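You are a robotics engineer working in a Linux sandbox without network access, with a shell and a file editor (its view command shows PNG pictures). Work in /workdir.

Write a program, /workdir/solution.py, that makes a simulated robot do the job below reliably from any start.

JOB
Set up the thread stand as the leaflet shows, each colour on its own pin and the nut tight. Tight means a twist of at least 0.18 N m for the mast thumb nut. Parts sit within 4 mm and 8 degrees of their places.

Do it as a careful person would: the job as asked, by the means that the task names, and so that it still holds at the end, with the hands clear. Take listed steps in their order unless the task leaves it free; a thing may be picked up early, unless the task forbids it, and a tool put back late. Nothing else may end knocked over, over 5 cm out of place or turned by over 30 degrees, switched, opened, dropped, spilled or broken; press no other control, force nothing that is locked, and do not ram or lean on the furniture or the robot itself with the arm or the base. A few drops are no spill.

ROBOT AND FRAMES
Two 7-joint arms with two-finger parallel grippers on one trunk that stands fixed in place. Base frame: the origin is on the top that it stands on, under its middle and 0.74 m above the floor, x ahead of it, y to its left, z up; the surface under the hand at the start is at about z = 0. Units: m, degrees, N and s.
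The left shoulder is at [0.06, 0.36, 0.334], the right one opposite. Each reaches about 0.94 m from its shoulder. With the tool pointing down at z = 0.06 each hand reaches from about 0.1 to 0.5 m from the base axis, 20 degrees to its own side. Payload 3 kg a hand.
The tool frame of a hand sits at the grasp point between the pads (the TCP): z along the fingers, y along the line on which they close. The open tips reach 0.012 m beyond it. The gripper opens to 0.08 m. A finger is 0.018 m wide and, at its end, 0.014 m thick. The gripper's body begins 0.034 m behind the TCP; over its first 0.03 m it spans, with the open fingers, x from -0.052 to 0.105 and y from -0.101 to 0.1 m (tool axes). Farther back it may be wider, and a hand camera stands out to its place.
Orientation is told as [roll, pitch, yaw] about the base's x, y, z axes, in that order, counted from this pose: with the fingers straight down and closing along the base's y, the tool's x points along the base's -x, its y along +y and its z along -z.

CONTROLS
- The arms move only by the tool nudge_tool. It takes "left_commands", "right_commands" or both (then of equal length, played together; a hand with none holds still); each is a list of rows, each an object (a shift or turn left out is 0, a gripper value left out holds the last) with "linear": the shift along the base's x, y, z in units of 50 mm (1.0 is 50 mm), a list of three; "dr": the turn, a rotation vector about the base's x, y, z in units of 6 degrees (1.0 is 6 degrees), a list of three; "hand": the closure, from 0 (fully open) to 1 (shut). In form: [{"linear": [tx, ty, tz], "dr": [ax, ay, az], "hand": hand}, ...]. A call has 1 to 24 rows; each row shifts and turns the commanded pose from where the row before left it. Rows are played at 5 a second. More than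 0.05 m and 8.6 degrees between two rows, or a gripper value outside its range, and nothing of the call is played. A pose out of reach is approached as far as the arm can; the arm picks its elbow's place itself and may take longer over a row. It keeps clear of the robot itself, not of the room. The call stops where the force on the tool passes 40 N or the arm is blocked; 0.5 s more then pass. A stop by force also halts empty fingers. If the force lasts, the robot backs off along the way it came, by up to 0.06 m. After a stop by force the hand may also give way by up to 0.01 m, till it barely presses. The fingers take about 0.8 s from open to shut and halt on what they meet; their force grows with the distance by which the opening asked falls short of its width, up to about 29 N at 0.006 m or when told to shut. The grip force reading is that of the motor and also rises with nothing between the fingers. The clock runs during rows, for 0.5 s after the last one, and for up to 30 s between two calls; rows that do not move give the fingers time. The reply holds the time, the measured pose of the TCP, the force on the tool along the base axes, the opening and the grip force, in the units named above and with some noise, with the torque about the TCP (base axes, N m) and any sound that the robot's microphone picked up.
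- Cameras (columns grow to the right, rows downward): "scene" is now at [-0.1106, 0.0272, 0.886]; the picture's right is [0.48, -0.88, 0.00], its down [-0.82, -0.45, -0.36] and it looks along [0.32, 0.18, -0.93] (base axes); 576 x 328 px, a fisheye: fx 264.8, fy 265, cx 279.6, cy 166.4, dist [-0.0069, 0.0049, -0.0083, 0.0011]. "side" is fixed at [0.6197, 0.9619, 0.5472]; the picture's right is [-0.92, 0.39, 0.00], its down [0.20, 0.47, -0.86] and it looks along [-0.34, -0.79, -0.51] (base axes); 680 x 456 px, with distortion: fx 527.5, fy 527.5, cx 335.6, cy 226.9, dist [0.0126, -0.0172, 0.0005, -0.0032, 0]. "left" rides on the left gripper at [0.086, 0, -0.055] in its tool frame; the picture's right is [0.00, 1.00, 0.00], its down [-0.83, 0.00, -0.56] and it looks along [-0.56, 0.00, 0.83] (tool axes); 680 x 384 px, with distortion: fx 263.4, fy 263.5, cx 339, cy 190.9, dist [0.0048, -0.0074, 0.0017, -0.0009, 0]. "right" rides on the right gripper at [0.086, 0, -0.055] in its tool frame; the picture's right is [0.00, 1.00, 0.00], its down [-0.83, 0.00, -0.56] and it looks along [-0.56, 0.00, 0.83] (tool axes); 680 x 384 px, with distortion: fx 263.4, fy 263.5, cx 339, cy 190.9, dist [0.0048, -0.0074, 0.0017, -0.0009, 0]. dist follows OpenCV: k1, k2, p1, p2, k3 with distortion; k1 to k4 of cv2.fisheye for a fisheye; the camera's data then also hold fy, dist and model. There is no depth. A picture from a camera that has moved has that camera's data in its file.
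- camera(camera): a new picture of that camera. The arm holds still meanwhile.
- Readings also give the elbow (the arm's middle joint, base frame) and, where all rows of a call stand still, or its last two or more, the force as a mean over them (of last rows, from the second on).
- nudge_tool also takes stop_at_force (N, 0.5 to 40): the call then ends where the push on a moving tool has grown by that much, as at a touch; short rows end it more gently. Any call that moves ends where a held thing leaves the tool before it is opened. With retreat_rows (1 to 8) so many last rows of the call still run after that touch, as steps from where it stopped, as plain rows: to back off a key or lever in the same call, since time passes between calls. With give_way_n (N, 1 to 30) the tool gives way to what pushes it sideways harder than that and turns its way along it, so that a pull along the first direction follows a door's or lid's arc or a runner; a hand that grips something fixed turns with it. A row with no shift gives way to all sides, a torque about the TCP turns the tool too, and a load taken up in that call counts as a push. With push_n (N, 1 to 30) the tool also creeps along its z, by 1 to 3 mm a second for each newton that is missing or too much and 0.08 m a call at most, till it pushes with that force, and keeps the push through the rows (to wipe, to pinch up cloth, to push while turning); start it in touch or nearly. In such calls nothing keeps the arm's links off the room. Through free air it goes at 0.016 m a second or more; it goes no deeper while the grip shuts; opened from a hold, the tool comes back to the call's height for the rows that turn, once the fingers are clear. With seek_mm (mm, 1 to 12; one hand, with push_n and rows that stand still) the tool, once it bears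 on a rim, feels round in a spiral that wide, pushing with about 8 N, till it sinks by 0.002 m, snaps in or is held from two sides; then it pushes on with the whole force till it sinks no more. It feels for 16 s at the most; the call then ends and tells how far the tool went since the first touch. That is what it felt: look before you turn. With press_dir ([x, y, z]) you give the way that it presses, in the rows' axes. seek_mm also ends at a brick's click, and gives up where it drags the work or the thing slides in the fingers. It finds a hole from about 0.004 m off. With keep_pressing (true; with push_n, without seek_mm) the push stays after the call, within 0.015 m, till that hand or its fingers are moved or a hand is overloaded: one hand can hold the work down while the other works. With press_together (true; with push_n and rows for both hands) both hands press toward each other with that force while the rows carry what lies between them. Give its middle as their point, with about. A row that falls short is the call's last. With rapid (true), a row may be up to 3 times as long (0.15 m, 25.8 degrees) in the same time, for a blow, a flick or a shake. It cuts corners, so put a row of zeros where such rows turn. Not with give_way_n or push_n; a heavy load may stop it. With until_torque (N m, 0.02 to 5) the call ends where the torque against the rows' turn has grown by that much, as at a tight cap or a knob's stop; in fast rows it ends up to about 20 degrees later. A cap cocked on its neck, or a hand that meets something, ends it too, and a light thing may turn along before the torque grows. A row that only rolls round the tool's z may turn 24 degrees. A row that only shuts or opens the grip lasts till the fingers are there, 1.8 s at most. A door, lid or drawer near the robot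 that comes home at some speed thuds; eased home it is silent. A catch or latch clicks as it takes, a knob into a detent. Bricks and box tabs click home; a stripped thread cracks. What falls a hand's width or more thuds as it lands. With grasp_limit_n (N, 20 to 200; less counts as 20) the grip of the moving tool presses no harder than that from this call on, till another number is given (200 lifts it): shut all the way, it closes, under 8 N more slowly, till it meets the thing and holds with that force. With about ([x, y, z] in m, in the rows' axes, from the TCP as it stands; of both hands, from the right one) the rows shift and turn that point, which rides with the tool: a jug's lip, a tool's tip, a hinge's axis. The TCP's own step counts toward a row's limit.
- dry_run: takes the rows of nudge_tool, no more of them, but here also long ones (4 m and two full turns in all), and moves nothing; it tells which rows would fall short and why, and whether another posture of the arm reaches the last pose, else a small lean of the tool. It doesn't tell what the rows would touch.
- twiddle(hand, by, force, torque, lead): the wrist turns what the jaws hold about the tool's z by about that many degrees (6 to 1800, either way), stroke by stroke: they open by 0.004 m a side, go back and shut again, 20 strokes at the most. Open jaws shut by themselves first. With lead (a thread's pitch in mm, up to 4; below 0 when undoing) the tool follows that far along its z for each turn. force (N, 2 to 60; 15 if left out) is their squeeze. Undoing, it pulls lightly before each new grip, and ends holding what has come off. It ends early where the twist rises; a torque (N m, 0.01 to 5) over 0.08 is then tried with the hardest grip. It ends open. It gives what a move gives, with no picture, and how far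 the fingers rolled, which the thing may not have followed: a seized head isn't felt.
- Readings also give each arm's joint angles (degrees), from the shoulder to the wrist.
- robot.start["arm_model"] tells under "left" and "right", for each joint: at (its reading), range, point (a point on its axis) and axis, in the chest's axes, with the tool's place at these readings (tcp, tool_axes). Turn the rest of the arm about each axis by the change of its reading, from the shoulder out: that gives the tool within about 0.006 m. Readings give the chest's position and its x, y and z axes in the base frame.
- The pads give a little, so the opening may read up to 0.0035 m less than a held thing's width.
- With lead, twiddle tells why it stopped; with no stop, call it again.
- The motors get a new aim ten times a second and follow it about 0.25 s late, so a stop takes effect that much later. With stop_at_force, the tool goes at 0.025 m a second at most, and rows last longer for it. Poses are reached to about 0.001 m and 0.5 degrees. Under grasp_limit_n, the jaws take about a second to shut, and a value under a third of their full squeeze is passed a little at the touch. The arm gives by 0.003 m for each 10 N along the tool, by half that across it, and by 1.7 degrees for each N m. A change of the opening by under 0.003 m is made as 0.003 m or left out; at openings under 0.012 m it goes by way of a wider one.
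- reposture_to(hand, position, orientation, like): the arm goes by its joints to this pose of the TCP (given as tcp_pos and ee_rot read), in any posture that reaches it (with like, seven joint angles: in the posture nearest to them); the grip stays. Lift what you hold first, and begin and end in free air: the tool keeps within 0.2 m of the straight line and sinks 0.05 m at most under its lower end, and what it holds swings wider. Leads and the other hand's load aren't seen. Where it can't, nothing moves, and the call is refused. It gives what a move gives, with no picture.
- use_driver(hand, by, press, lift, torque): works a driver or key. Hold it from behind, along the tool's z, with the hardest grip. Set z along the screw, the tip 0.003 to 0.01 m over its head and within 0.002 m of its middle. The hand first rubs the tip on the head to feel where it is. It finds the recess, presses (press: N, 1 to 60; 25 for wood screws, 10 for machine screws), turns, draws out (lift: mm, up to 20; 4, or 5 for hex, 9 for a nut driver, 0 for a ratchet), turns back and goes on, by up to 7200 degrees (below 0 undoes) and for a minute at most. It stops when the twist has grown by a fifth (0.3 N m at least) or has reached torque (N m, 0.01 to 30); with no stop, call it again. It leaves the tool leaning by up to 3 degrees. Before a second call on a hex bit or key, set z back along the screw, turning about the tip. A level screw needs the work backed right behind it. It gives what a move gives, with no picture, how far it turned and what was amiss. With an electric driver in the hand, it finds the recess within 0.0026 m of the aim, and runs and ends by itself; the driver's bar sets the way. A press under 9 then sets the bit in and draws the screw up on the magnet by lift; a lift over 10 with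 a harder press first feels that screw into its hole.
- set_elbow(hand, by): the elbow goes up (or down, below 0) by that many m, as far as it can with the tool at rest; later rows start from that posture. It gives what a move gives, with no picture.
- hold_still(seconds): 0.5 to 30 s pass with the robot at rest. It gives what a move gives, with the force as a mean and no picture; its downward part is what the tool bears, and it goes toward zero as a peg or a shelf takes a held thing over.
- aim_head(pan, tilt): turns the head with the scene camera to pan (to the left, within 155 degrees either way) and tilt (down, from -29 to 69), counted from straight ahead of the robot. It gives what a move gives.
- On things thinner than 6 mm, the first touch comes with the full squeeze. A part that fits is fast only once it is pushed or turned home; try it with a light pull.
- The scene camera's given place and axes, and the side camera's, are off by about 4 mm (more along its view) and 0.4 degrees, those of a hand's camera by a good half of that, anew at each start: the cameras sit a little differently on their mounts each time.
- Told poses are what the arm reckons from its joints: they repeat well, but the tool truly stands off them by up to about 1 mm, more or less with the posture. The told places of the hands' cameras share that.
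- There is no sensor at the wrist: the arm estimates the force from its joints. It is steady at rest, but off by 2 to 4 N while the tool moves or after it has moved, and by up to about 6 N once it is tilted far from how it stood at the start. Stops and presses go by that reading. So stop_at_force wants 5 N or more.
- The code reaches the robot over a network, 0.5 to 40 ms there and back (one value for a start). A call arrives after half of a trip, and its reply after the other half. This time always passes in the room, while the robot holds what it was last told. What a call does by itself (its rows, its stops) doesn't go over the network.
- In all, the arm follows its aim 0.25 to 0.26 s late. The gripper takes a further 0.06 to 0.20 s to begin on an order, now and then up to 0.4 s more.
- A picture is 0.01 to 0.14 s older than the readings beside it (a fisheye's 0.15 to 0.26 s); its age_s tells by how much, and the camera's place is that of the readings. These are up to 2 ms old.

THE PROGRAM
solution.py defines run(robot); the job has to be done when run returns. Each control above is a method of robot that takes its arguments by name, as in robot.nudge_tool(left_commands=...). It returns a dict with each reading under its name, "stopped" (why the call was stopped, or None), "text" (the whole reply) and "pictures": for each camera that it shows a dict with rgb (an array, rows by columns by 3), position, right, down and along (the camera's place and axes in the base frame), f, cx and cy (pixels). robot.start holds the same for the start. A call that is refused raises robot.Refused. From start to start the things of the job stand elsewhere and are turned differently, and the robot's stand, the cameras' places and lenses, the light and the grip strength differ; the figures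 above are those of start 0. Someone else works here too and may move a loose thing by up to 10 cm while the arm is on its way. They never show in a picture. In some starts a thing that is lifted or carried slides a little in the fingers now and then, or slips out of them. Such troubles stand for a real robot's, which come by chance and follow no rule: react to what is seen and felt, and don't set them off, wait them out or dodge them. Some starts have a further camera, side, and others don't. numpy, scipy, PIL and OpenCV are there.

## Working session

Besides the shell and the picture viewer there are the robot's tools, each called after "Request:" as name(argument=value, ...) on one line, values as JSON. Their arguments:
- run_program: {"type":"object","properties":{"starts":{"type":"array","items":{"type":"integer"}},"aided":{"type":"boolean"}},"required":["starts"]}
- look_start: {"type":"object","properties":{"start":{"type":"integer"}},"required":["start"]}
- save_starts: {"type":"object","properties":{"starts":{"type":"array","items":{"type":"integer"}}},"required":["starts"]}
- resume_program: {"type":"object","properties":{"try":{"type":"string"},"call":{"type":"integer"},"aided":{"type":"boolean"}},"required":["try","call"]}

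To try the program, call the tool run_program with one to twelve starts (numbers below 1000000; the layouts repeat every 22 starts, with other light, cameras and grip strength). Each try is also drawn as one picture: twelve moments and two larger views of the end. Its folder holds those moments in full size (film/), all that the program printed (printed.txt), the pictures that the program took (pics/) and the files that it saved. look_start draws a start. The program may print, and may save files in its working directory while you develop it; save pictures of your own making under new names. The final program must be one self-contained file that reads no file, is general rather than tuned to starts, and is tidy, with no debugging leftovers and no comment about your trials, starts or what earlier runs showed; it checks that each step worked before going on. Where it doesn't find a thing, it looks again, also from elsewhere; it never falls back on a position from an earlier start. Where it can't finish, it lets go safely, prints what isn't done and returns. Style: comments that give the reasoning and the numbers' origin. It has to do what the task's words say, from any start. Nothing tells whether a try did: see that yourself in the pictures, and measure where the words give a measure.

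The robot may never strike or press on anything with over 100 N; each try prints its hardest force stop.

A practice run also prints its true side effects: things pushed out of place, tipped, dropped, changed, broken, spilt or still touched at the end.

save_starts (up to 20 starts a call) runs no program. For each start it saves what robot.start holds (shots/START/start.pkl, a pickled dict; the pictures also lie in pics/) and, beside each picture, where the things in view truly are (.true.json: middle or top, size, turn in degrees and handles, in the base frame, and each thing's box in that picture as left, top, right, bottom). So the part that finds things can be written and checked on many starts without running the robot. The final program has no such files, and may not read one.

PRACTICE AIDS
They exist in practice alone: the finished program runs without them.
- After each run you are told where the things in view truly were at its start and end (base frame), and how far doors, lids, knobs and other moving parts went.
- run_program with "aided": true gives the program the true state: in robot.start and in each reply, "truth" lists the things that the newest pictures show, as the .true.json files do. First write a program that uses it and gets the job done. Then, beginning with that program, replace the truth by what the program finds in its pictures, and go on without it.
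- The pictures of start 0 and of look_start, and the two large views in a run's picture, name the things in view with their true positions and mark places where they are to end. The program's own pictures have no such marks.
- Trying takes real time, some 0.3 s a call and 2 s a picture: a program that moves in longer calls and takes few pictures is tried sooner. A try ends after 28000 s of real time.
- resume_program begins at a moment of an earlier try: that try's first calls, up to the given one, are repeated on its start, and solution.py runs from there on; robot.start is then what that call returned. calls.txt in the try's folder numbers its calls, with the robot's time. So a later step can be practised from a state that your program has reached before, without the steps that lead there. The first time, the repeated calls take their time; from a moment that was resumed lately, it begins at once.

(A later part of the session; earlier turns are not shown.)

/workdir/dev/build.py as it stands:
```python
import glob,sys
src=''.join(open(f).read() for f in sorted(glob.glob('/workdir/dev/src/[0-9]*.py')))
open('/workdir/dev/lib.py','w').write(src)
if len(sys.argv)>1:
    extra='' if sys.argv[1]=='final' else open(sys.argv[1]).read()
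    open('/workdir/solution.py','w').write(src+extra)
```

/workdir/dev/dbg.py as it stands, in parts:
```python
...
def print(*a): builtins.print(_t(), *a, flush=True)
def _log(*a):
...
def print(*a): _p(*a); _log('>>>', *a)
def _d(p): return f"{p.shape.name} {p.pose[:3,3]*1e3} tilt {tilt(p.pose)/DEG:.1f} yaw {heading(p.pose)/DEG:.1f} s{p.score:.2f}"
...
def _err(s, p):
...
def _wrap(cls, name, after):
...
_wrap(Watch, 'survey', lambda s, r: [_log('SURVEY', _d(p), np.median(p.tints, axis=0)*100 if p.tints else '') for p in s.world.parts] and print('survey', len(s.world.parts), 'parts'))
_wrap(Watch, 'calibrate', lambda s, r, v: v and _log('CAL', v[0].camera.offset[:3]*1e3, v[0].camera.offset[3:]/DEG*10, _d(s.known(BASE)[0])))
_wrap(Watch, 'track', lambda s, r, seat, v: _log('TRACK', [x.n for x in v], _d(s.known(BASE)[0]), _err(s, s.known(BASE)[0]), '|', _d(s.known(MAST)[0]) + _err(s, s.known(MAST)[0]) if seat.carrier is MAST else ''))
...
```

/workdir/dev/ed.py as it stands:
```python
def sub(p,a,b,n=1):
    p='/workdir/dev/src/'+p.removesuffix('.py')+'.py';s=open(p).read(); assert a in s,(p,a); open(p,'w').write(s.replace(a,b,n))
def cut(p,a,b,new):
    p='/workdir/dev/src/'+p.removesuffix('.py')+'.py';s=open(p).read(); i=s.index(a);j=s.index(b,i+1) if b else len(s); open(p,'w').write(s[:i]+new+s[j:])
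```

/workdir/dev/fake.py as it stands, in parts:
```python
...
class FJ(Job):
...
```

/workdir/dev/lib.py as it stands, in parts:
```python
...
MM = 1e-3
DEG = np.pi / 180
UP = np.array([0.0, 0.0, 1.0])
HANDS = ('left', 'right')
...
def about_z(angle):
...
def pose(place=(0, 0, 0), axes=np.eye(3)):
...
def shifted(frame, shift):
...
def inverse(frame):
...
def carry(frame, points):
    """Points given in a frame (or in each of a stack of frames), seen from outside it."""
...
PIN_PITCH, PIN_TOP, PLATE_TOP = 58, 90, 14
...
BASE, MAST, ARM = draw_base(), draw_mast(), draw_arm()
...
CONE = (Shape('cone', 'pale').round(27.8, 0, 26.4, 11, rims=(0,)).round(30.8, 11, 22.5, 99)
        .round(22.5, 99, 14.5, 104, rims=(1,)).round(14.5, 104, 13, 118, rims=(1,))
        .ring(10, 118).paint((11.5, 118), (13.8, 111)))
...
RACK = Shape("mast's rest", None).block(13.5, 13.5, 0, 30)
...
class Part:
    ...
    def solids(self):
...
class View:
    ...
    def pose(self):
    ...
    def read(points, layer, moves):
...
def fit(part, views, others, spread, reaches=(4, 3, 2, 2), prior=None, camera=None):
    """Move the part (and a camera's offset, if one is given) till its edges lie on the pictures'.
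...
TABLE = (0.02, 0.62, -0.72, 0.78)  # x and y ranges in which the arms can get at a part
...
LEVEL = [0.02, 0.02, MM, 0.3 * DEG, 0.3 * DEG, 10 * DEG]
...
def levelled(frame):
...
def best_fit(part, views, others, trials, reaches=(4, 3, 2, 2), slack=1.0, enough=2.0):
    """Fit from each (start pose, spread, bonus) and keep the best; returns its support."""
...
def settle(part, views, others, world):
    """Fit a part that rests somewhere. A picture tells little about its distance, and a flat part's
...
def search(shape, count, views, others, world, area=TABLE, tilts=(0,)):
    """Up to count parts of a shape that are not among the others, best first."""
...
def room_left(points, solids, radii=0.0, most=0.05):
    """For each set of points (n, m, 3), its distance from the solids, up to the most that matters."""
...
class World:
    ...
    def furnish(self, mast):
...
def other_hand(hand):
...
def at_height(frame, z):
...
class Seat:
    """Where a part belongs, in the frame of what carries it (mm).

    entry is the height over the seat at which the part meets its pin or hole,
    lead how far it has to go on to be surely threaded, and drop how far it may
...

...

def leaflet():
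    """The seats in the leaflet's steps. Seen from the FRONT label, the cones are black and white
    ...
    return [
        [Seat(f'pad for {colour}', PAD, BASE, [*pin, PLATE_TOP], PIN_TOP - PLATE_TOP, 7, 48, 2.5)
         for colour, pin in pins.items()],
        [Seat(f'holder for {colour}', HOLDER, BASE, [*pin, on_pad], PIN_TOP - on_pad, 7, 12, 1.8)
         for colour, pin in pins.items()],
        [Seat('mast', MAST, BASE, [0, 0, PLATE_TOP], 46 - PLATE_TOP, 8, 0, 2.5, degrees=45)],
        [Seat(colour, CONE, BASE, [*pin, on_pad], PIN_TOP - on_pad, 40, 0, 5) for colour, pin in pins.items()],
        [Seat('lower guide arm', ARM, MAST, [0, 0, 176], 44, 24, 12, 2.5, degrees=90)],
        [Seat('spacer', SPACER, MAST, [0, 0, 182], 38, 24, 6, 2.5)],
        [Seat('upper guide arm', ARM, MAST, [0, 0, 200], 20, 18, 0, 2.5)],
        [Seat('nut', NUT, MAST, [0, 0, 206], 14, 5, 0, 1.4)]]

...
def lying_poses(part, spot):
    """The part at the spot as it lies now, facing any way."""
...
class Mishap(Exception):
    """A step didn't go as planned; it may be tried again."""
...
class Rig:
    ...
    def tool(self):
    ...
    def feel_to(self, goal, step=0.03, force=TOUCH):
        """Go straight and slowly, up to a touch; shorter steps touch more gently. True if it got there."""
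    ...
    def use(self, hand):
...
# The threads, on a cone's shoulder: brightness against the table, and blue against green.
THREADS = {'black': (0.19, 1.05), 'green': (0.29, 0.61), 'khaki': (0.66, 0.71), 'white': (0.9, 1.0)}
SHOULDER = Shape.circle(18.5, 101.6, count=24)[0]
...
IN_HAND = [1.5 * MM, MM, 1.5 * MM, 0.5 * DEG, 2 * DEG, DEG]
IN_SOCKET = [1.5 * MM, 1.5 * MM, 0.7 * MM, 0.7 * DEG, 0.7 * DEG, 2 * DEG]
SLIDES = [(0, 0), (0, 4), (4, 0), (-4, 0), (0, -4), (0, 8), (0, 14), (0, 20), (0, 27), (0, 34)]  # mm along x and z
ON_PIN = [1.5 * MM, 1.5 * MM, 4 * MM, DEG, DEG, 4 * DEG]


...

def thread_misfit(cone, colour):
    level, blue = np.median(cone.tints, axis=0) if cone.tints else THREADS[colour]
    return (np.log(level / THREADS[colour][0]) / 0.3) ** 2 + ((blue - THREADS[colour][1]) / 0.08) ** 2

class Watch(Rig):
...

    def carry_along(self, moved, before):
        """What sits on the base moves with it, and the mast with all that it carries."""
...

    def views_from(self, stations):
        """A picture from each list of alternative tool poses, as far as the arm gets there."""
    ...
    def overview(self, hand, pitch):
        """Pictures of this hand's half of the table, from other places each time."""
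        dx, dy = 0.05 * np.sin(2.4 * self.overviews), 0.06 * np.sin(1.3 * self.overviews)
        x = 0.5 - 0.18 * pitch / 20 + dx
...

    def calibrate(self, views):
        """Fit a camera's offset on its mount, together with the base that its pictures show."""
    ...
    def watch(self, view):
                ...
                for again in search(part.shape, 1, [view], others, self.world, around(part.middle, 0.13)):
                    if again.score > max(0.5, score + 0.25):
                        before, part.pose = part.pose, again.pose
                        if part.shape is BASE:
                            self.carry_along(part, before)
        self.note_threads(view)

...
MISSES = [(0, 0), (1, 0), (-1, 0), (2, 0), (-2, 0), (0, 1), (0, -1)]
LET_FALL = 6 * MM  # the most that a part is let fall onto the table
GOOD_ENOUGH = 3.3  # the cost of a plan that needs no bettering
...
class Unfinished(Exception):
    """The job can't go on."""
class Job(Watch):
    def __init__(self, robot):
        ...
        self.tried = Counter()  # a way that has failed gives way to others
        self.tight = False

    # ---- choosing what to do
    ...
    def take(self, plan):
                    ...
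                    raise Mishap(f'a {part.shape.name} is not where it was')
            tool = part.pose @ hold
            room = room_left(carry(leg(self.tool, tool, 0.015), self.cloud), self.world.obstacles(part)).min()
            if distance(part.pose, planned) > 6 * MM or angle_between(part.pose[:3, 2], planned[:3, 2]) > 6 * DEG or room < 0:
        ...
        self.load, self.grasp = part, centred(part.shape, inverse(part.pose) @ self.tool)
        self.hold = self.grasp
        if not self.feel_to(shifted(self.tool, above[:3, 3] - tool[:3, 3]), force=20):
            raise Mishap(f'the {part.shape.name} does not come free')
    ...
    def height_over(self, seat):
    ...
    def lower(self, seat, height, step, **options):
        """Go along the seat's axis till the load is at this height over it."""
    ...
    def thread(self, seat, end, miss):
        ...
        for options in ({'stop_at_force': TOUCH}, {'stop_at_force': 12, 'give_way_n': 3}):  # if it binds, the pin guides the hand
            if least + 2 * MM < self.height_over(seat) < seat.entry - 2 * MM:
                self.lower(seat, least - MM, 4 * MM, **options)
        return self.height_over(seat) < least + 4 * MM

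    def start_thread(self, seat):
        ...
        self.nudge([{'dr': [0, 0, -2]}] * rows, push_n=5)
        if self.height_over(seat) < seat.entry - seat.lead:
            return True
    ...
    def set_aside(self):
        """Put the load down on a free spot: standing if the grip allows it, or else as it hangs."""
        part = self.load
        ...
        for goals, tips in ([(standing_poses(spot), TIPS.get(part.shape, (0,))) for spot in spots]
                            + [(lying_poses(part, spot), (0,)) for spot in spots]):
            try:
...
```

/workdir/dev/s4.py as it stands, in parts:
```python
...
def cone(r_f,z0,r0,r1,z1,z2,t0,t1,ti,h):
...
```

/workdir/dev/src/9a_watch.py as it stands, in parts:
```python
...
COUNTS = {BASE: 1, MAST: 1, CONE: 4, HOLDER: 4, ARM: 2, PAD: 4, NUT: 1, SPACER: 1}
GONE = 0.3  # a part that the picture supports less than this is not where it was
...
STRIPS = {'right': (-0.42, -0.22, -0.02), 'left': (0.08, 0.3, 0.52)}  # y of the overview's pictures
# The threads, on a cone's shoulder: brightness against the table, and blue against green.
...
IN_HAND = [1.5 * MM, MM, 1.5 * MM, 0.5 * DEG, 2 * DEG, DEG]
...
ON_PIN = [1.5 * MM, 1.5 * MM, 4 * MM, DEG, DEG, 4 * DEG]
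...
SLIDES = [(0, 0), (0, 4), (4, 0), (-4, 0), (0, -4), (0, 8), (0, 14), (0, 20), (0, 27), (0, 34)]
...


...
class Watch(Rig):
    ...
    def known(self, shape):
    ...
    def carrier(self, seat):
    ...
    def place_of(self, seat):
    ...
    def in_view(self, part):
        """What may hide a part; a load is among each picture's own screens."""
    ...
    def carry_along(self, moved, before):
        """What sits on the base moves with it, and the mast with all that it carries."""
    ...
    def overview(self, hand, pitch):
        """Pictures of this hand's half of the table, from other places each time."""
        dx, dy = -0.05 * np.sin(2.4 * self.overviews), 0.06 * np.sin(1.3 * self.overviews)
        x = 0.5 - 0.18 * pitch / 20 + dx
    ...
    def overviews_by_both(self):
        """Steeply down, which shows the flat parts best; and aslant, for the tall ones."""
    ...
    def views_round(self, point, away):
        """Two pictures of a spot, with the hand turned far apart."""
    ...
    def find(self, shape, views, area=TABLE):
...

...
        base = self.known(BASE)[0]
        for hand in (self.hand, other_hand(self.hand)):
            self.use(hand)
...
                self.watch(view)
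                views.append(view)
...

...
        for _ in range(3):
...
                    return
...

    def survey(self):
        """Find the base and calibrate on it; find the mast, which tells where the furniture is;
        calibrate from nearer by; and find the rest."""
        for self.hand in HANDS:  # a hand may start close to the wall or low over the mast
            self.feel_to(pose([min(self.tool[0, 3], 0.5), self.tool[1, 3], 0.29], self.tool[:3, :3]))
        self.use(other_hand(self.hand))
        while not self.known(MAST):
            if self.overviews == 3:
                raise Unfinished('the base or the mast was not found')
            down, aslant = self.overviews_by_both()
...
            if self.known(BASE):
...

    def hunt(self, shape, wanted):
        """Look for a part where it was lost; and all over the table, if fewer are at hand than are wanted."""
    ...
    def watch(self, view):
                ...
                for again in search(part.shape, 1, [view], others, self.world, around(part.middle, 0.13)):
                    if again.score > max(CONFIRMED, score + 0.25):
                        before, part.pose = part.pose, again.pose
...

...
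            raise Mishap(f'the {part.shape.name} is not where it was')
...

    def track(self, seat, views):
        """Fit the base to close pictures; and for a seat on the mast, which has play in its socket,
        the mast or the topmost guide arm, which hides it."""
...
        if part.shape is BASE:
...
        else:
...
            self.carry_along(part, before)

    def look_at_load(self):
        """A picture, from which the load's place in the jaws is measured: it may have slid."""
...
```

```bash
cd /workdir/dev; python3 - <<'EOF'
from ed import *
# --- survey
cut('9a_watch','    def calibrate(self, views):','    def hunt(self, shape, wanted):','''    def calibrate(self, away, views):
        """Fit each camera's offset on its mount, together with the base, which it sees from two more
        sides for this. Those pictures are added to the views."""
        base = self.known(BASE)[0]
        for hand in (self.hand, other_hand(self.hand)):
            self.use(hand)
            for view in self.views_round(base.middle, away):
                self.watch(view)
                views.append(view)
            own = [view for view in views if view.camera is self.cameras[hand]]
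            fit(base, own, self.in_view(base), LEVEL, (8, 6, 4, 3, 2, 2),
                prior=at_height(levelled(base.pose), 0), camera=self.cameras[hand])

    def find_mast(self, views):
        """Its rest stands at the back, well to the right of the base. Straight edges of other things
        may pass for it, so it has to be borne out from two more sides."""
        area, refuted = (0.3, TABLE[1], TABLE[2], self.known(BASE)[0].pose[1, 3] - 0.12), []
        for _ in range(3):
            for mast in search(MAST, 1, views, self.world.parts + refuted, self.world, area):
                self.use('right')
                near, rest = self.views_round(mast.middle, 0.28), Part(RACK, mast.pose)
                if near and settle(mast, near, self.world.parts + [rest], self.world)[0] > CONFIRMED:
                    self.world.parts.append(mast)
                    self.world.furnish(mast)
                    return
                refuted.append(mast)

    def survey(self):
        """Find the base and calibrate on it; find the mast, which tells where the furniture is;
        calibrate from nearer by; and find the rest."""
        for self.hand in HANDS:  # a hand may start close to the wall or low over the mast
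            self.feel_to(pose([min(self.tool[0, 3], 0.5), self.tool[1, 3], 0.29], self.tool[:3, :3]))
        self.use(other_hand(self.hand))
        while not self.known(MAST):
            if self.overviews == 3:
                raise Unfinished('the base or the mast was not found')
            down, aslant = self.overviews_by_both()
            of_base = down + aslant
            self.find(BASE, of_base)
            if self.known(BASE):
                self.calibrate(0.38, of_base)  # from there, the hand is over all that might be in the way
                self.find_mast(aslant + down)
        self.calibrate(0.25, of_base)
        for _ in range(2):
            for shape in COUNTS:
                self.find(shape, down + aslant)
            if len(self.world.parts) == sum(COUNTS.values()) or self.overviews > 1:
                break
            down, aslant = self.overviews_by_both()

''')
sub('9a_watch',"GONE = 0.3  # a part that the picture supports less than this is not where it was\n","GONE = 0.3  # a part that the picture supports less than this is not where it was\nCONFIRMED = 0.5  # and from close by, no clutter gets as much as this\n")
sub('9a_watch',"dx, dy = 0.05 * np.sin(2.4 * self.overviews)","dx, dy = -0.05 * np.sin(2.4 * self.overviews)")
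sub('9a_watch',"again.score > max(0.5, score + 0.25)","again.score > max(CONFIRMED, score + 0.25)")
# --- track
cut('9a_watch','    def track(self, seat, views):','    def look_at_load(self):','''    def follow(self, part, views, trials):
        """Where close pictures show a part of the stand; None if they show too little of it."""
        probe = Part(part.shape, None)
        score, shown = best_fit(probe, views, self.in_view(part), trials, (8, 5, 3, 2, 2), 1.5, enough=0.75)
        if score < GONE and shown > 0.3 * len(views):
            raise Mishap(f'the {part.shape.name} is not where it was')
        return probe.pose if score > GONE and shown > 0.25 else None

    def track(self, seat, views):
        """Fit the base to close pictures; and for a seat on the mast, which has play in its socket,
        the mast or the topmost guide arm, which hides it."""
        part = self.carrier(seat)
        if part.shape is BASE:
            frame = self.follow(part, views, [(part.pose, LEVEL, 0)])
        else:
            marks = [other for other in self.seats[:self.seats.index(seat)] if other.shape in (MAST, ARM)]
            on_mast = marks[-1].local if marks[1:] else np.eye(4)
            upright = self.place_of(marks[0]) @ on_mast
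            trials = [(upright @ pose(np.array([x, y, 0]) * MM, about_z(yaw * DEG)), IN_SOCKET, 0)
                      for yaw in (0, 2.5, -2.5) for x, y in SWAYS]
            frame = self.follow(marks[-1].part, views, trials)
            frame = None if frame is None else frame @ inverse(on_mast)
        if frame is not None:
            before, part.pose = part.pose, frame
            self.carry_along(part, before)

''')
sub('9a_watch',"IN_SOCKET = [1.5 * MM, 1.5 * MM, 0.7 * MM, 0.7 * DEG, 0.7 * DEG, 2 * DEG]\nSLIDES = [(0, 0), (0, 4), (4, 0), (-4, 0), (0, -4), (0, 8), (0, 14), (0, 20), (0, 27), (0, 34)]  # mm along x and z\nON_PIN = [1.5 * MM, 1.5 * MM, 4 * MM, DEG, DEG, 4 * DEG]\n",
"IN_SOCKET = [1.5 * MM, 1.5 * MM, 0.7 * MM, 0.5 * DEG, 0.5 * DEG, 2 * DEG]\nON_PIN = [1.5 * MM, 1.5 * MM, 4 * MM, DEG, DEG, 4 * DEG]\n# Where fits begin (mm): for a load, along the tool's x and z; for the mast's top, along its x and y.\nSLIDES = [(0, 0), (0, 4), (4, 0), (-4, 0), (0, -4), (0, 8), (0, 14), (0, 20), (0, 27), (0, 34)]\nSWAYS = [(0, 0), (2.5, 0), (-2.5, 0), (0, 2.5), (0, -2.5)]\n")
EOF
grep -n "TRACK" ../runs/030_start76/log.txt | tail -32 | sed 's/  */ /g' | cut -c1-230
```

```text
481:[ 674.1 276 c368 p91] TRACK [90, 91] base [267.5 -54. 0.5] tilt 0.4 yaw -90.5 s0.66 ERR [0.5 1. 0.5] tt 0 ty 180.0 | 
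489:[ 686.1 276 c374 p92] TRACK [92] base [267.4 -54.1 -0. ] tilt 0.4 yaw -91.0 s0.67 ERR [ 0.4 0.9 -0. ] tt 0 ty 180.0 | 
508:[ 717.1 287 c388 p95] TRACK [95] base [266.1 -53.8 -0. ] tilt 0.4 yaw -90.4 s0.89 ERR [-0.9 1.2 -0. ] tt 0 ty 180.0 | 
514:[ 723.2 287 c392 p96] TRACK [95, 96] base [266.1 -53.8 0.2] tilt 0.5 yaw -90.4 s0.90 ERR [-0.9 1.2 0.2] tt 0 ty 180.0 | 
522:[ 735.1 287 c398 p97] TRACK [97] base [266.2 -53.9 0.3] tilt 0.3 yaw -90.4 s0.92 ERR [-0.8 1.1 0.3] tt 0 ty 180.0 | 
555:[ 796.0 311 c422 p100] TRACK [100] base [268.1 -52.6 0.7] tilt 0.5 yaw -90.3 s0.79 ERR [1.1 2.4 0.7] tt 0 ty 180.0 | 
561:[ 802.1 311 c426 p101] TRACK [100, 101] base [268.6 -52.5 1.3] tilt 0.6 yaw -90.3 s0.72 ERR [1.6 2.5 1.3] tt 0 ty 180.0 | 
570:[ 815.7 311 c433 p102] TRACK [102] base [268.6 -52.5 1.3] tilt 0.6 yaw -90.3 s0.57 ERR [1.6 2.5 1.3] tt 0 ty 180.0 | 
594:[ 847.8 316 c452 p105] TRACK [105] base [267. -53.5 0.7] tilt 0.5 yaw -90.5 s0.70 ERR [0. 1.5 0.7] tt 0 ty 180.0 | 
600:[ 853.9 316 c456 p106] TRACK [105, 106] base [267.1 -53.6 0.4] tilt 0.7 yaw -90.4 s0.73 ERR [0.1 1.4 0.4] tt 0 ty 180.0 | 
605:[ 856.2 316 c459 p107] TRACK [105, 107] base [267.3 -53.6 0.5] tilt 0.7 yaw -90.4 s0.70 ERR [0.3 1.4 0.5] tt 0 ty 180.0 | 
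613:[ 868.3 316 c465 p108] TRACK [108] base [267.3 -53.6 0. ] tilt 0.6 yaw -90.5 s0.78 ERR [0.3 1.4 0. ] tt 0 ty 180.0 | 
636:[ 902.8 318 c483 p111] TRACK [111] base [267.3 -53.6 0. ] tilt 0.6 yaw -90.5 s0.80 ERR [0.3 1.4 0. ] tt 0 ty 180.0 | mast [267.6 -53.6 14.4] tilt 0.2 yaw -45.2 s0.66ERR [1. 1.4 0.4] tt 0 ty -45.0
642:[ 907.6 318 c487 p112] TRACK [111, 112] base [266.9 -53.2 0.1] tilt 0.6 yaw -90.5 s0.85 ERR [-0.1 1.8 0.1] tt 0 ty 180.0 | mast [267.6 -53.6 14.8] tilt 0.3 yaw -45.2 s0.67ERR [1.1 1.4 0.8] tt 0 ty -45.0
650:[ 917.8 318 c493 p113] TRACK [113] base [266.7 -53. -0.3] tilt 0.5 yaw -90.5 s0.93 ERR [-0.3 2. -0.3] tt 0 ty 180.0 | mast [269.4 -54.9 15.7] tilt 0.6 yaw -43.2 s0.86ERR [2.3 1.2 1.7] tt 0 ty -45.0
674:[ 952.4 321 c512 p116] TRACK [116] base [266.7 -53. -0.3] tilt 0.5 yaw -90.5 s0.72 ERR [-0.3 2. -0.3] tt 0 ty 180.0 | mast [266.5 -52.1 15.6] tilt 0.8 yaw -41.0 s0.86ERR [-0.9 4.4 1.5] tt 0 ty -45.0
680:[ 957.1 321 c516 p117] TRACK [116, 117] base [266.7 -53. -0.3] tilt 0.5 yaw -90.5 s0.73 ERR [-0.3 2. -0.3] tt 0 ty 180.0 | mast [267.5 -52.6 15.1] tilt 0.9 yaw -41.3 s0.86ERR [-0.2 3.9 1.1] tt 0 ty -45.0
693:[ 969.7 321 c525 p118] TRACK [116, 118] base [266.7 -53. -0.3] tilt 0.5 yaw -90.5 s0.73 ERR [-0.3 2. -0.3] tt 0 ty 180.0 | mast [267.7 -53.1 14.8] tilt 1.0 yaw -41.2 s0.86ERR [-0.2 3.6 0.8] tt 0 ty -45.0
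706:[ 982.2 321 c534 p119] TRACK [116, 119] base [266.7 -53. -0.3] tilt 0.5 yaw -90.5 s0.71 ERR [-0.3 2. -0.3] tt 0 ty 180.0 | mast [268. -52.5 14.7] tilt 1.0 yaw -40.9 s0.86ERR [-0.3 4. 0.7] tt 0 ty -45.0
716:[ 989.8 321 c540 p120] TRACK [116, 120] base [266.7 -53. -0.3] tilt 0.5 yaw -90.5 s0.74 ERR [-0.3 2. -0.3] tt 0 ty 180.0 | mast [268.4 -53.3 14.3] tilt 1.2 yaw -41.2 s0.86ERR [-0. 3.5 0.3] tt 0 ty -45.0
729:[1002.5 321 c549 p121] TRACK [116, 121] base [266.7 -53. -0.3] tilt 0.5 yaw -90.5 s0.73 ERR [-0.3 2. -0.3] tt 0 ty 180.0 | mast [268.8 -53.1 13.8] tilt 1.3 yaw -41.0 s0.86ERR [-0. 3.5 -0.2] tt 0 ty -45.0
739:[1009.9 321 c555 p122] TRACK [116, 122] base [266.7 -53. -0.3] tilt 0.5 yaw -90.5 s0.73 ERR [-0.3 2. -0.3] tt 0 ty 180.0 | mast [269.8 -53.1 13.3] tilt 1.5 yaw -41.1 s0.86ERR [ 0.1 3. -0.7] tt 0 ty -45.0
749:[1017.2 322 c561 p123] TRACK [116, 123] base [266.7 -53. -0.3] tilt 0.5 yaw -90.5 s0.72 ERR [-0.3 2. -0.3] tt 0 ty 180.0 | mast [271.2 -53.1 12.9] tilt 1.9 yaw -41.2 s0.86ERR [ 0.6 2.7 -1.2] tt 0 ty -45.0
759:[1030.4 322 c569 p124] TRACK [124] base [266.7 -53. -0.3] tilt 0.5 yaw -90.5 s0.85 ERR [-0.3 2. -0.3] tt 0 ty 180.0 | mast [272.8 -53.3 12.8] tilt 2.2 yaw -41.5 s0.86ERR [ 1.6 2.1 -1.3] tt 0 ty -45.0
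781:[1064.4 323 c586 p127] TRACK [127] base [266.7 -53. -0.3] tilt 0.5 yaw -90.5 s0.00 ERR [-0.3 2. -0.3] tt 0 ty 180.0 | mast [273.1 -56.6 12.8] tilt 1.9 yaw -41.8 s0.86ERR [ 2.5 -1.2 -1.3] tt 0 ty -45.0
787:[1069.2 323 c590 p128] TRACK [127, 128] base [266.7 -53. -0.3] tilt 0.5 yaw -90.5 s0.00 ERR [-0.3 2. -0.3] tt 0 ty 180.0 | mast [274.3 -60.3 13.1] tilt 2.3 yaw -41.4 s0.86ERR [ 3.8 -2.5 -1. ] tt 0 ty -45.0
792:[1071.6 323 c593 p129] TRACK [127, 129] base [266.7 -53. -0.3] tilt 0.5 yaw -90.5 s0.00 ERR [-0.3 2. -0.3] tt 0 ty 180.0 | mast [275.9 -61.8 13.3] tilt 3.1 yaw -41.3 s0.86ERR [ 4.5 -2.9 -0.9] tt 0 ty -45.0
802:[1083.5 323 c601 p130] TRACK [130] base [266.7 -53. -0.3] tilt 0.5 yaw -90.5 s0.00 ERR [-0.3 2. -0.3] tt 0 ty 180.0 | mast [275.7 -61.4 13.3] tilt 2.9 yaw -41.4 s0.86ERR [ 4.5 -2.7 -0.8] tt 0 ty -45.0
812:[1097.0 323 c609 p132] TRACK [130, 131, 132] base [267. -54.1 1. ] tilt 0.2 yaw -90.2 s0.67 ERR [-0. 0.9 1. ] tt 0 ty 180.0 | mast [277.2 -59.3 13. ] tilt 3.2 yaw -43.0 s0.86ERR [ 4.4 -2.4 -1.1] tt 0 ty -45.0
884:[1221.2 330 c672 p142] TRACK [142] base [266.4 -54.3 0.4] tilt 0.3 yaw -90.4 s0.65 ERR [-0.6 0.7 0.4] tt 0 ty 180.0 | mast [277. -57.9 13.2] tilt 3.0 yaw -43.2 s0.86ERR [ 4.7 -0.4 -1. ] tt 0 ty -47.0
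890:[1225.9 331 c676 p143] TRACK [142, 143] base [266.4 -54.5 -0.2] tilt 0.5 yaw -90.5 s0.70 ERR [-0.6 0.5 -0.2] tt 0 ty 180.0 | mast [271.6 -55.8 12.8] tilt 1.6 yaw -44.7 s0.86ERR [ 1.7 -0.1 -1.2] tt 0 ty -47.0
903:[1242.3 331 c685 p144] TRACK [142, 144] base [266.5 -54.4 -0.1] tilt 0.5 yaw -90.5 s0.73 ERR [-0.5 0.6 -0.1] tt 0 ty 180.0 | mast [272.7 -55.7 11.9] tilt 1.5 yaw -45.4 s0.86ERR [ 2.9 0.2 -2.1] tt 0 ty -45.0
```

```bash
cd /workdir/dev; python3 - <<'EOF'
from ed import *
cut('9a_watch','    def carry_along(self, moved, before):','    def views_from(self, stations):','''    def relocate(self, part, frame):
        """All that is on the stand moves with the base, and what is on the mast with that."""
        change = frame @ inverse(part.pose)
        for seat in self.seats:
            if seat.part and part.shape in (BASE, seat.carrier):
                seat.part.pose = change @ seat.part.pose
        part.pose = frame

''')
sub('9a_watch','''                        before, part.pose = part.pose, again.pose
                        if part.shape is BASE:
                            self.carry_along(part, before)
''','''                        self.relocate(part, again.pose)
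''')
cut('9a_watch','    def follow(self, part, views, trials):','    def look_at_load(self):','''    def sighting(self, part, views, starts, spread, needed=True):
        """Where close pictures show a part of the stand; None if they show too little of it."""
        probe, trials = Part(part.shape, None), [(start, spread, 0) for start in starts]
        score, shown = best_fit(probe, views, self.in_view(part), trials, (8, 5, 3, 2, 2), 1.5, enough=0.75)
        if needed and score < GONE and shown > 0.3 * len(views):
            raise Mishap(f'the {part.shape.name} is not where it was')
        return probe.pose if score > GONE and shown > 0.25 else None

    def track(self, seat, views):
        """Fit the base to close pictures; and for a seat on the mast, which has play in its socket,
        also the mast. Once a guide arm hides it, that arm's middle tells where its top is."""
        base = self.known(BASE)[0]
        frame = self.sighting(base, views, [base.pose], LEVEL, needed=seat.carrier is BASE)
        if frame is not None:
            self.relocate(base, frame)
        if seat.carrier is MAST:
            socket, *arms = [other for other in self.seats[:self.seats.index(seat)] if other.shape in (MAST, ARM)]
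            upright = self.place_of(socket)
            mark, start = (arms[-1].part, upright @ arms[-1].local) if arms else (socket.part, upright)
            sways = [pose(np.array([x, y, 0]) * MM, about_z(yaw * DEG)) for yaw in (0, 2.5, -2.5) for x, y in SWAYS]
            frame = self.sighting(mark, views, [start @ sway for sway in sways], IN_SOCKET)
            if frame is not None:
                self.relocate(socket.part, shifted(upright, (frame - start)[:3, 3]) if arms else frame)

''')
# --- thread, put back, floor
sub('9b_job',"""            if least + 2 * MM < self.height_over(seat) < seat.entry - 2 * MM:
                self.lower(seat, least - MM, 4 * MM, **options)
        return self.height_over(seat) < least + 4 * MM
""","""            if least + SHORT < self.height_over(seat) < seat.entry - 2 * MM:
                self.lower(seat, least - MM, 4 * MM, **options)
        return self.height_over(seat) < least + SHORT
""")
sub('9b_job',"LET_FALL = 6 * MM","SHORT = 7 * MM  # a part may stop so far short on its pin: the fingertips reach 4 mm below a guide arm\nSTARTED = 5 * MM  # the nut is on its thread once it is so far down the stud\nLET_FALL = 6 * MM")
sub('9b_job',"seat.entry - seat.lead:","seat.entry - STARTED:")
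sub('9b_job',"""            tool = part.pose @ hold
            room =""","""            tool = part.pose @ hold  # a part that tilts a little more than it seemed to may take the hand too low
            tool = shifted(tool, UP * max(0, 1.5 * MM - room_left(carry(tool[None], self.cloud), self.world.floors)[0]))
            room =""")
sub('9b_job',"        self.hold = self.grasp\n        if not self.feel_to(shifted(self.tool, above","        self.hold, self.origin = self.grasp, part.pose\n        if not self.feel_to(shifted(self.tool, above")
sub('9b_job',"        self.tight = False\n","        self.origin = None  # where the load was taken from\n        self.tight = False\n")
sub('9b_job','''"""Put the load down on a free spot: standing if the grip allows it, or else as it hangs."""''','''"""Put the load down on a free spot, standing if the grip allows it or else as it hangs; or back."""''')
sub('9b_job',"+ [(lying_poses(part, spot), (0,)) for spot in spots]):","+ [(lying_poses(part, spot), (0,)) for spot in spots] + [([self.origin], (0,))]):")
cut('7_grips','    entry is the height over','def leaflet():','''    entry is the height over the seat at which the part meets its pin or hole, and drop
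    how far it may slide by itself if the hand can't follow. play is the miss that still enters.
    """

    def __init__(self, name, shape, carrier, place, entry, drop, play, degrees=0):
        self.name, self.shape, self.carrier, self.part = name, shape, carrier, None
        self.local = pose(np.array(place) * MM, about_z(degrees * DEG))
        self.entry, self.drop, self.play = np.array([entry, drop, play]) * MM


''')
for a,b in [("PIN_TOP - PLATE_TOP, 7, 48","PIN_TOP - PLATE_TOP, 48"),("PIN_TOP - on_pad, 7, 12","PIN_TOP - on_pad, 12"),("46 - PLATE_TOP, 8, 0","46 - PLATE_TOP, 0"),
 ("[Seat(colour, CONE, BASE, [*pin, on_pad], PIN_TOP - on_pad, 40, 0, 5) for","[Seat(f'{colour} cone', CONE, BASE, [*pin, on_pad], PIN_TOP - on_pad, 0, 5) for"),("44, 24, 12","44, 12"),("38, 24, 6","38, 6"),("20, 18, 0","20, 0"),("14, 5, 0, 1.4","14, 0, 1.4")]: sub('7_grips',a,b)
sub('9a_watch',"THREADS = {'black': (0.19, 1.05), 'green': (0.29, 0.61), 'khaki': (0.66, 0.71), 'white': (0.9, 1.0)}","THREADS = {'black cone': (0.19, 1.05), 'green cone': (0.29, 0.61), 'khaki cone': (0.66, 0.71), 'white cone': (0.9, 1.0)}")
sub('9a_watch',"""def thread_misfit(cone, colour):
    level, blue = np.median(cone.tints, axis=0) if cone.tints else THREADS[colour]
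    return (np.log(level / THREADS[colour][0]) / 0.3) ** 2 + ((blue - THREADS[colour][1]) / 0.08) ** 2""","""def thread_misfit(cone, name):
    level, blue = np.median(cone.tints, axis=0) if cone.tints else THREADS[name]
    return (np.log(level / THREADS[name][0]) / 0.3) ** 2 + ((blue - THREADS[name][1]) / 0.08) ** 2""")
import re
s=open('dbg.py').read()
s=s.replace("lambda s, r, v: v and _log('CAL', v[0].camera.offset[:3]*1e3, v[0].camera.offset[3:]/DEG*10, _d(s.known(BASE)[0]))","lambda s, r, *a: _log('CAL', *[(c.offset[:3]*1e3, c.offset[3:]/DEG*10) for c in s.cameras.values()], _d(s.known(BASE)[0]), _err(s, s.known(BASE)[0]))")
s+="""_wrap(Watch, 'find_mast', lambda s, r, v: _log('MAST', [(_d(m), _err(s, m)) for m in s.known(MAST)]))
"""
open('dbg.py','w').write(s)
EOF
python3 build.py; python3 lint.py lib.py; grep -n "carry_along\|calibrate\|\.lead" fake.py t*.py src/*.py | head -20; sed -n 1,80p fake.py
```

```text
unused: ['heading']
attrs never set: set() | methods never called: []
fake.py:51:    def calibrate(s,v): pass
tools.py:47:def calibrated(r,ns):
src/9a_watch.py:123:    def calibrate(self, away, views):
src/9a_watch.py:151:        """Find the base and calibrate on it; find the mast, which tells where the furniture is;
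src/9a_watch.py:152:        calibrate from nearer by; and find the rest."""
src/9a_watch.py:163:                self.calibrate(0.38, of_base)  # from there, the hand is over all that might be in the way
src/9a_watch.py:165:        self.calibrate(0.25, of_base)
"""Kinematic stand-in for the robot + perfect perception: tests planning only."""
from tools import *
import lib
from truth import truth
SH={s.name:s for s in (BASE,MAST,ARM,PAD,HOLDER,CONE,SPACER,NUT)}
class _P(pickle.Pickler):
    def persistent_id(s,o): return o.name if isinstance(o,Shape) and o.name in SH else None
class _U(pickle.Unpickler):
    def persistent_load(s,i): return SH[i]
    def find_class(s,m,n): return super().find_class('fake' if m=='__main__' else m,n)
def dump(o,f): _P(open(f,'wb')).dump(o)
def load(f): return _U(open(f,'rb')).load()
class Fake:
    class Refused(Exception): pass
    def __init__(s,n):
        s.start=pickle.load(open(f'/workdir/shots/{n}/start.pkl','rb'));s.w=World(s.start);s.r=dict(s.start);s.log=[]
        s.q={h:np.radians(s.r[h+'_joint angles'])*s.w.arms[h].signs for h in HANDS};s.nsw=0;s.calls=0
    def tool(s,h): return pose(s.r[h+'_tcp_pos'],Rotation.from_euler('xyz',s.r[h+'_ee_rot'],degrees=True).as_matrix()@TOOL_DOWN)
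    def put(s,h,T):
        s.r=dict(s.r);s.r['stopped']=None;s.r[h+'_tcp_pos']=T[:3,3];s.r[h+'_ee_rot']=Rotation.from_matrix(T[:3,:3]@TOOL_DOWN).as_euler('xyz',degrees=True)
        s.r[h+'_joint angles']=np.degrees(s.q[h]*s.w.arms[h].signs);s.calls+=1;return s.r
    def nudge_tool(s,**k):
        h='left' if 'left_commands' in k else 'right';T=s.tool(h);rows=k[h+'_commands'];assert len(rows)<=24
        for r in rows:
            d=np.array(r.get('linear',[0,0,0]))*.05;w=np.array(r.get('dr',[0,0,0]))*6*DEG
            assert np.linalg.norm(d)<=.05 and (np.linalg.norm(w)<8.6*DEG or 'push_n' in k),r
            T=pose(T[:3,3]+d,turn(w)@T[:3,:3]);q,ok=s.w.arms[h].solve(s.q[h][None],T,rounds=4);s.q[h]=q[0]
            if not ok[0] and np.linalg.norm(s.w.arms[h].tools(q)[0][:3,3]-T[:3,3])>.002: print('   !! unreachable',h,T[:3,3]*1e3,np.degrees(q[0]))
            if 'hand' in r: s.r=dict(s.r);s.r[h+'_finger_gap']=.08*(1-r['hand']) if r['hand']<1 else s.width
        if 'push_n' in k: T=shifted(T,-UP*.004)
        return s.put(h,T)
    def hold_still(s,seconds): return s.r
    def twiddle(s,**k): return dict(s.r,stopped='rose to the torque')
    def dry_run(s,**k): return {'text':'ok'}
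    def reposture_to(s,hand,position,orientation,like):
        s.q[hand]=np.radians(like)*s.w.arms[hand].signs;s.nsw+=1;return s.put(hand,s.w.arms[hand].tools(s.q[hand][None])[0])
class FJ(Job):
    def __init__(s,n):
        super().__init__(Fake(n));s.n=n;s.lay=[Part(SH[a],p) for a,p in pickle.load(open(f'/tmp/lay{n%22}.pkl','rb')) if a!='mast']
        m=[t for t in truth(n%22) if 'mast' in t['name']][0];s.lay.append(Part(MAST,pose([*m['centre'][:2],.008],about_z(m['yaw']*DEG))))
        for p in s.lay:
            p.score=1
            if tilt(p.pose)<14*DEG: p.pose=levelled(p.pose)
        s.line=''
    def look(s):
        class V: camera=s.cameras[s.hand];screens=np.zeros((0,18,4))
        return V()
    def find(s,shape,views,area=None):
        if not s.known(shape): s.world.parts+=[p for p in s.lay if p.shape is shape]
        for p in s.known(shape): p.pose=shifted(p.pose,-UP*min(0,room_left(carry(p.pose[None],p.shape.bulk),s.world.floors)[0]))
    def calibrate(s,v): pass
    def watch(s,v): pass
    def track(s,a,b): pass
    def look_at_load(s): return s.look()
    def sits(s,a,b): return True
    def choose(s,seats):
        if seats[0].shape in (NUT,PAD) and not hasattr(s,'d'+seats[0].shape.name): setattr(s,'d'+seats[0].shape.name,1);dump(s,f'/tmp/st{s.n}{seats[0].shape.name}.pkl')
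        try: return super().choose(seats)
        except Mishap as e:
            for p,seat in s.pairs(seats):
                print('   NOWAY',desc(p),'rel mast',(p.pose[:2,3]-s.world.rest.pose[:2,3])*1e3)
                pickle.dump((s.world,s.parked,p,seat),open(f'/tmp/noway{s.n}{p.shape.name[:3]}.pkl','wb'))
                p.pose=pose([*s.free_spots(p)[0]]);return super().choose(seats)
    def take(s,plan):
        s.robot.width=plan.width;t=time.process_time();n=s.robot.nsw
        super().take(plan)
        s.line+=f" {plan.part.shape.name[:3]}{'' if plan.seat else '*'}{plan.hand[0].upper()}{plan.cost:.1f}"+(f"/{(180-tilt(s.hold)/DEG):.0f}" if tilt(s.hold)<177*DEG else '')
lib.settle=lambda *a,**k:(1,1);lib.support=lambda *a,**k:(1,1)
import builtins
lib.print=lambda t:None if t.endswith('is on.') else builtins.print('  ',t)
if __name__=='__main__':
  for n in map(int,sys.argv[1:]):
    t=time.process_time();j=FJ(n)
    try: j.do();j.park()
    except (Mishap,Unfinished) as e: print('  FAIL',e)
    print(n,j.line,'| swings',j.robot.nsw,'calls',j.robot.calls,f'{time.process_time()-t:.0f}s',flush=True)
```

```bash
cd /workdir/dev; cat >> tools.py <<'EOF'
def job_at(r,n):
    """A Job without a robot, as it was at look n; parts within 8 mm of a seat count as seated."""
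    j=Job.__new__(Job);j.world=world_of(r,n);j.steps=leaflet();j.seats=[a for b in j.steps for a in b];j.cameras=r.cams
    j.load=next((p for p,x in zip(j.world.parts,r.L[n]['parts']) if x[2]),None)
    for s in j.seats:
        if j.known(s.carrier):
            s.part=next((p for p in j.known(s.shape) if p is not j.load and np.linalg.norm((p.pose-j.place_of(s))[:3,3])<.008),None)
    return j
EOF
cat > /tmp/a.py <<'EOF'
from tools import *
r=Run('030_start76')
j=job_at(r,113);print([s.name for s in j.seats if s.part][-3:])
sp=[s for s in j.seats if s.name=='spacer'][0]
for ns in ([116],[116,117],[116,118],[116,121],[124]):
    vs=[r[n][0] for n in ns]
    k=job_at(r,ns[-1]);j.load=None
    for v,n in zip(vs,ns):
        l=r[n][2]
        if l: v.screens=np.r_[v.screens,l.solids()]
    t=time.process_time();j.track(sp,vs);m=j.known(MAST)[0]
    tr=[t for t in r.L[ns[-1]]['truth'] if 'mast' in t['name'] or 'arm' in t['name']]
    print(ns,desc(m),'top',carry(m.pose,np.array([[0,0,.2]]))[0]*1e3,f'{time.process_time()-t:.1f}s',[(x['name'],np.array(x['centre'])*1e3,x['yaw']) for x in tr if abs(x['centre'][0]-.267)<.02])
EOF
export OMP_NUM_THREADS=1; PYTHONPATH=$PYTHONPATH:. python3 /tmp/a.py
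```

```text
['green cone', 'khaki cone', 'lower guide arm']
[116] mast [265.6 -52.3  13.9] tilt 0.6 yaw -45.5 top [267.7 -52.4 213.9] 0.0s [('square mast', array([267., -55., 124.]), -45.0), ('thread guide arm', array([267., -54., 193.]), -136.0)]
[116, 117] mast [265.6 -52.5  13.3] tilt 0.6 yaw -45.5 top [267.7 -52.7 213.3] 0.1s [('square mast', array([267., -55., 124.]), -45.0), ('thread guide arm', array([267., -54., 193.]), -136.0)]
[116, 118] mast [265.6 -52.5  13.4] tilt 0.6 yaw -45.5 top [267.7 -52.6 213.3] 0.1s [('square mast', array([267., -55., 124.]), -45.0), ('thread guide arm', array([267., -55., 193.]), -136.0)]
[116, 121] mast [265.8 -52.4  13.3] tilt 0.6 yaw -45.5 top [267.9 -52.5 213.3] 0.1s [('square mast', array([267., -55., 124.]), -45.0), ('thread guide arm', array([267., -54., 193.]), -136.0)]
[124] mast [266.4 -52.3  14.1] tilt 0.6 yaw -45.5 top [268.5 -52.4 214.1] 0.0s [('square mast', array([267., -55., 124.]), -45.0), ('thread guide arm', array([267., -55., 193.]), -136.0)]
```

```bash
cd /workdir/dev; python3 - <<'EOF'
from ed import *
sub('9a_watch',"frame = self.sighting(base, views, [base.pose], LEVEL,","frame = self.sighting(base, views, [levelled(base.pose)], LEVEL,")
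s=open('fake.py').read()
s=s.replace("    def calibrate(s,v): pass\n","    def calibrate(s,a,v): [(s.use(h),s.views_round(s.known(BASE)[0].middle,a)) for h in (s.hand,other_hand(s.hand))]\n    def find_mast(s,v):\n        m=s.lay[-1];s.use('right');s.views_round(m.middle,.28);s.world.parts.append(m);s.world.furnish(m)\n")
open('fake.py','w').write(s)
EOF
python3 build.py; python3 lint.py lib.py; cat > /tmp/a.py <<'EOF'
from fake import *
import sys
for n in map(int,sys.argv[1:]):
    t=time.process_time();j=FJ(n);j.survey();print(n,len(j.world.parts),j.robot.calls,f'{time.process_time()-t:.0f}s',flush=True)
EOF
export OMP_NUM_THREADS=1; (PYTHONPATH=$PYTHONPATH:. python3 /tmp/a.py 0 1 2 3 4 5 6 7 8 9 10 > /tmp/o1 2>&1 & PYTHONPATH=$PYTHONPATH:. python3 /tmp/a.py 11 12 13 14 15 16 17 18 19 20 21 > /tmp/o2 2>&1; wait); cat /tmp/o1 /tmp/o2; python3 build.py dbg.py
```

```text
unused: ['heading']
attrs never set: set() | methods never called: []
0 18 59 2s
1 18 58 1s
2 18 57 2s
3 18 56 1s
4 18 60 1s
5 18 58 1s
6 18 52 1s
7 18 60 2s
8 18 58 2s
9 18 59 1s
10 18 58 2s
11 18 55 2s
12 18 58 1s
13 18 59 1s
14 18 59 2s
15 18 62 2s
16 18 59 2s
17 18 57 1s
18 18 58 2s
19 18 52 1s
20 18 61 2s
21 18 56 1s
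```

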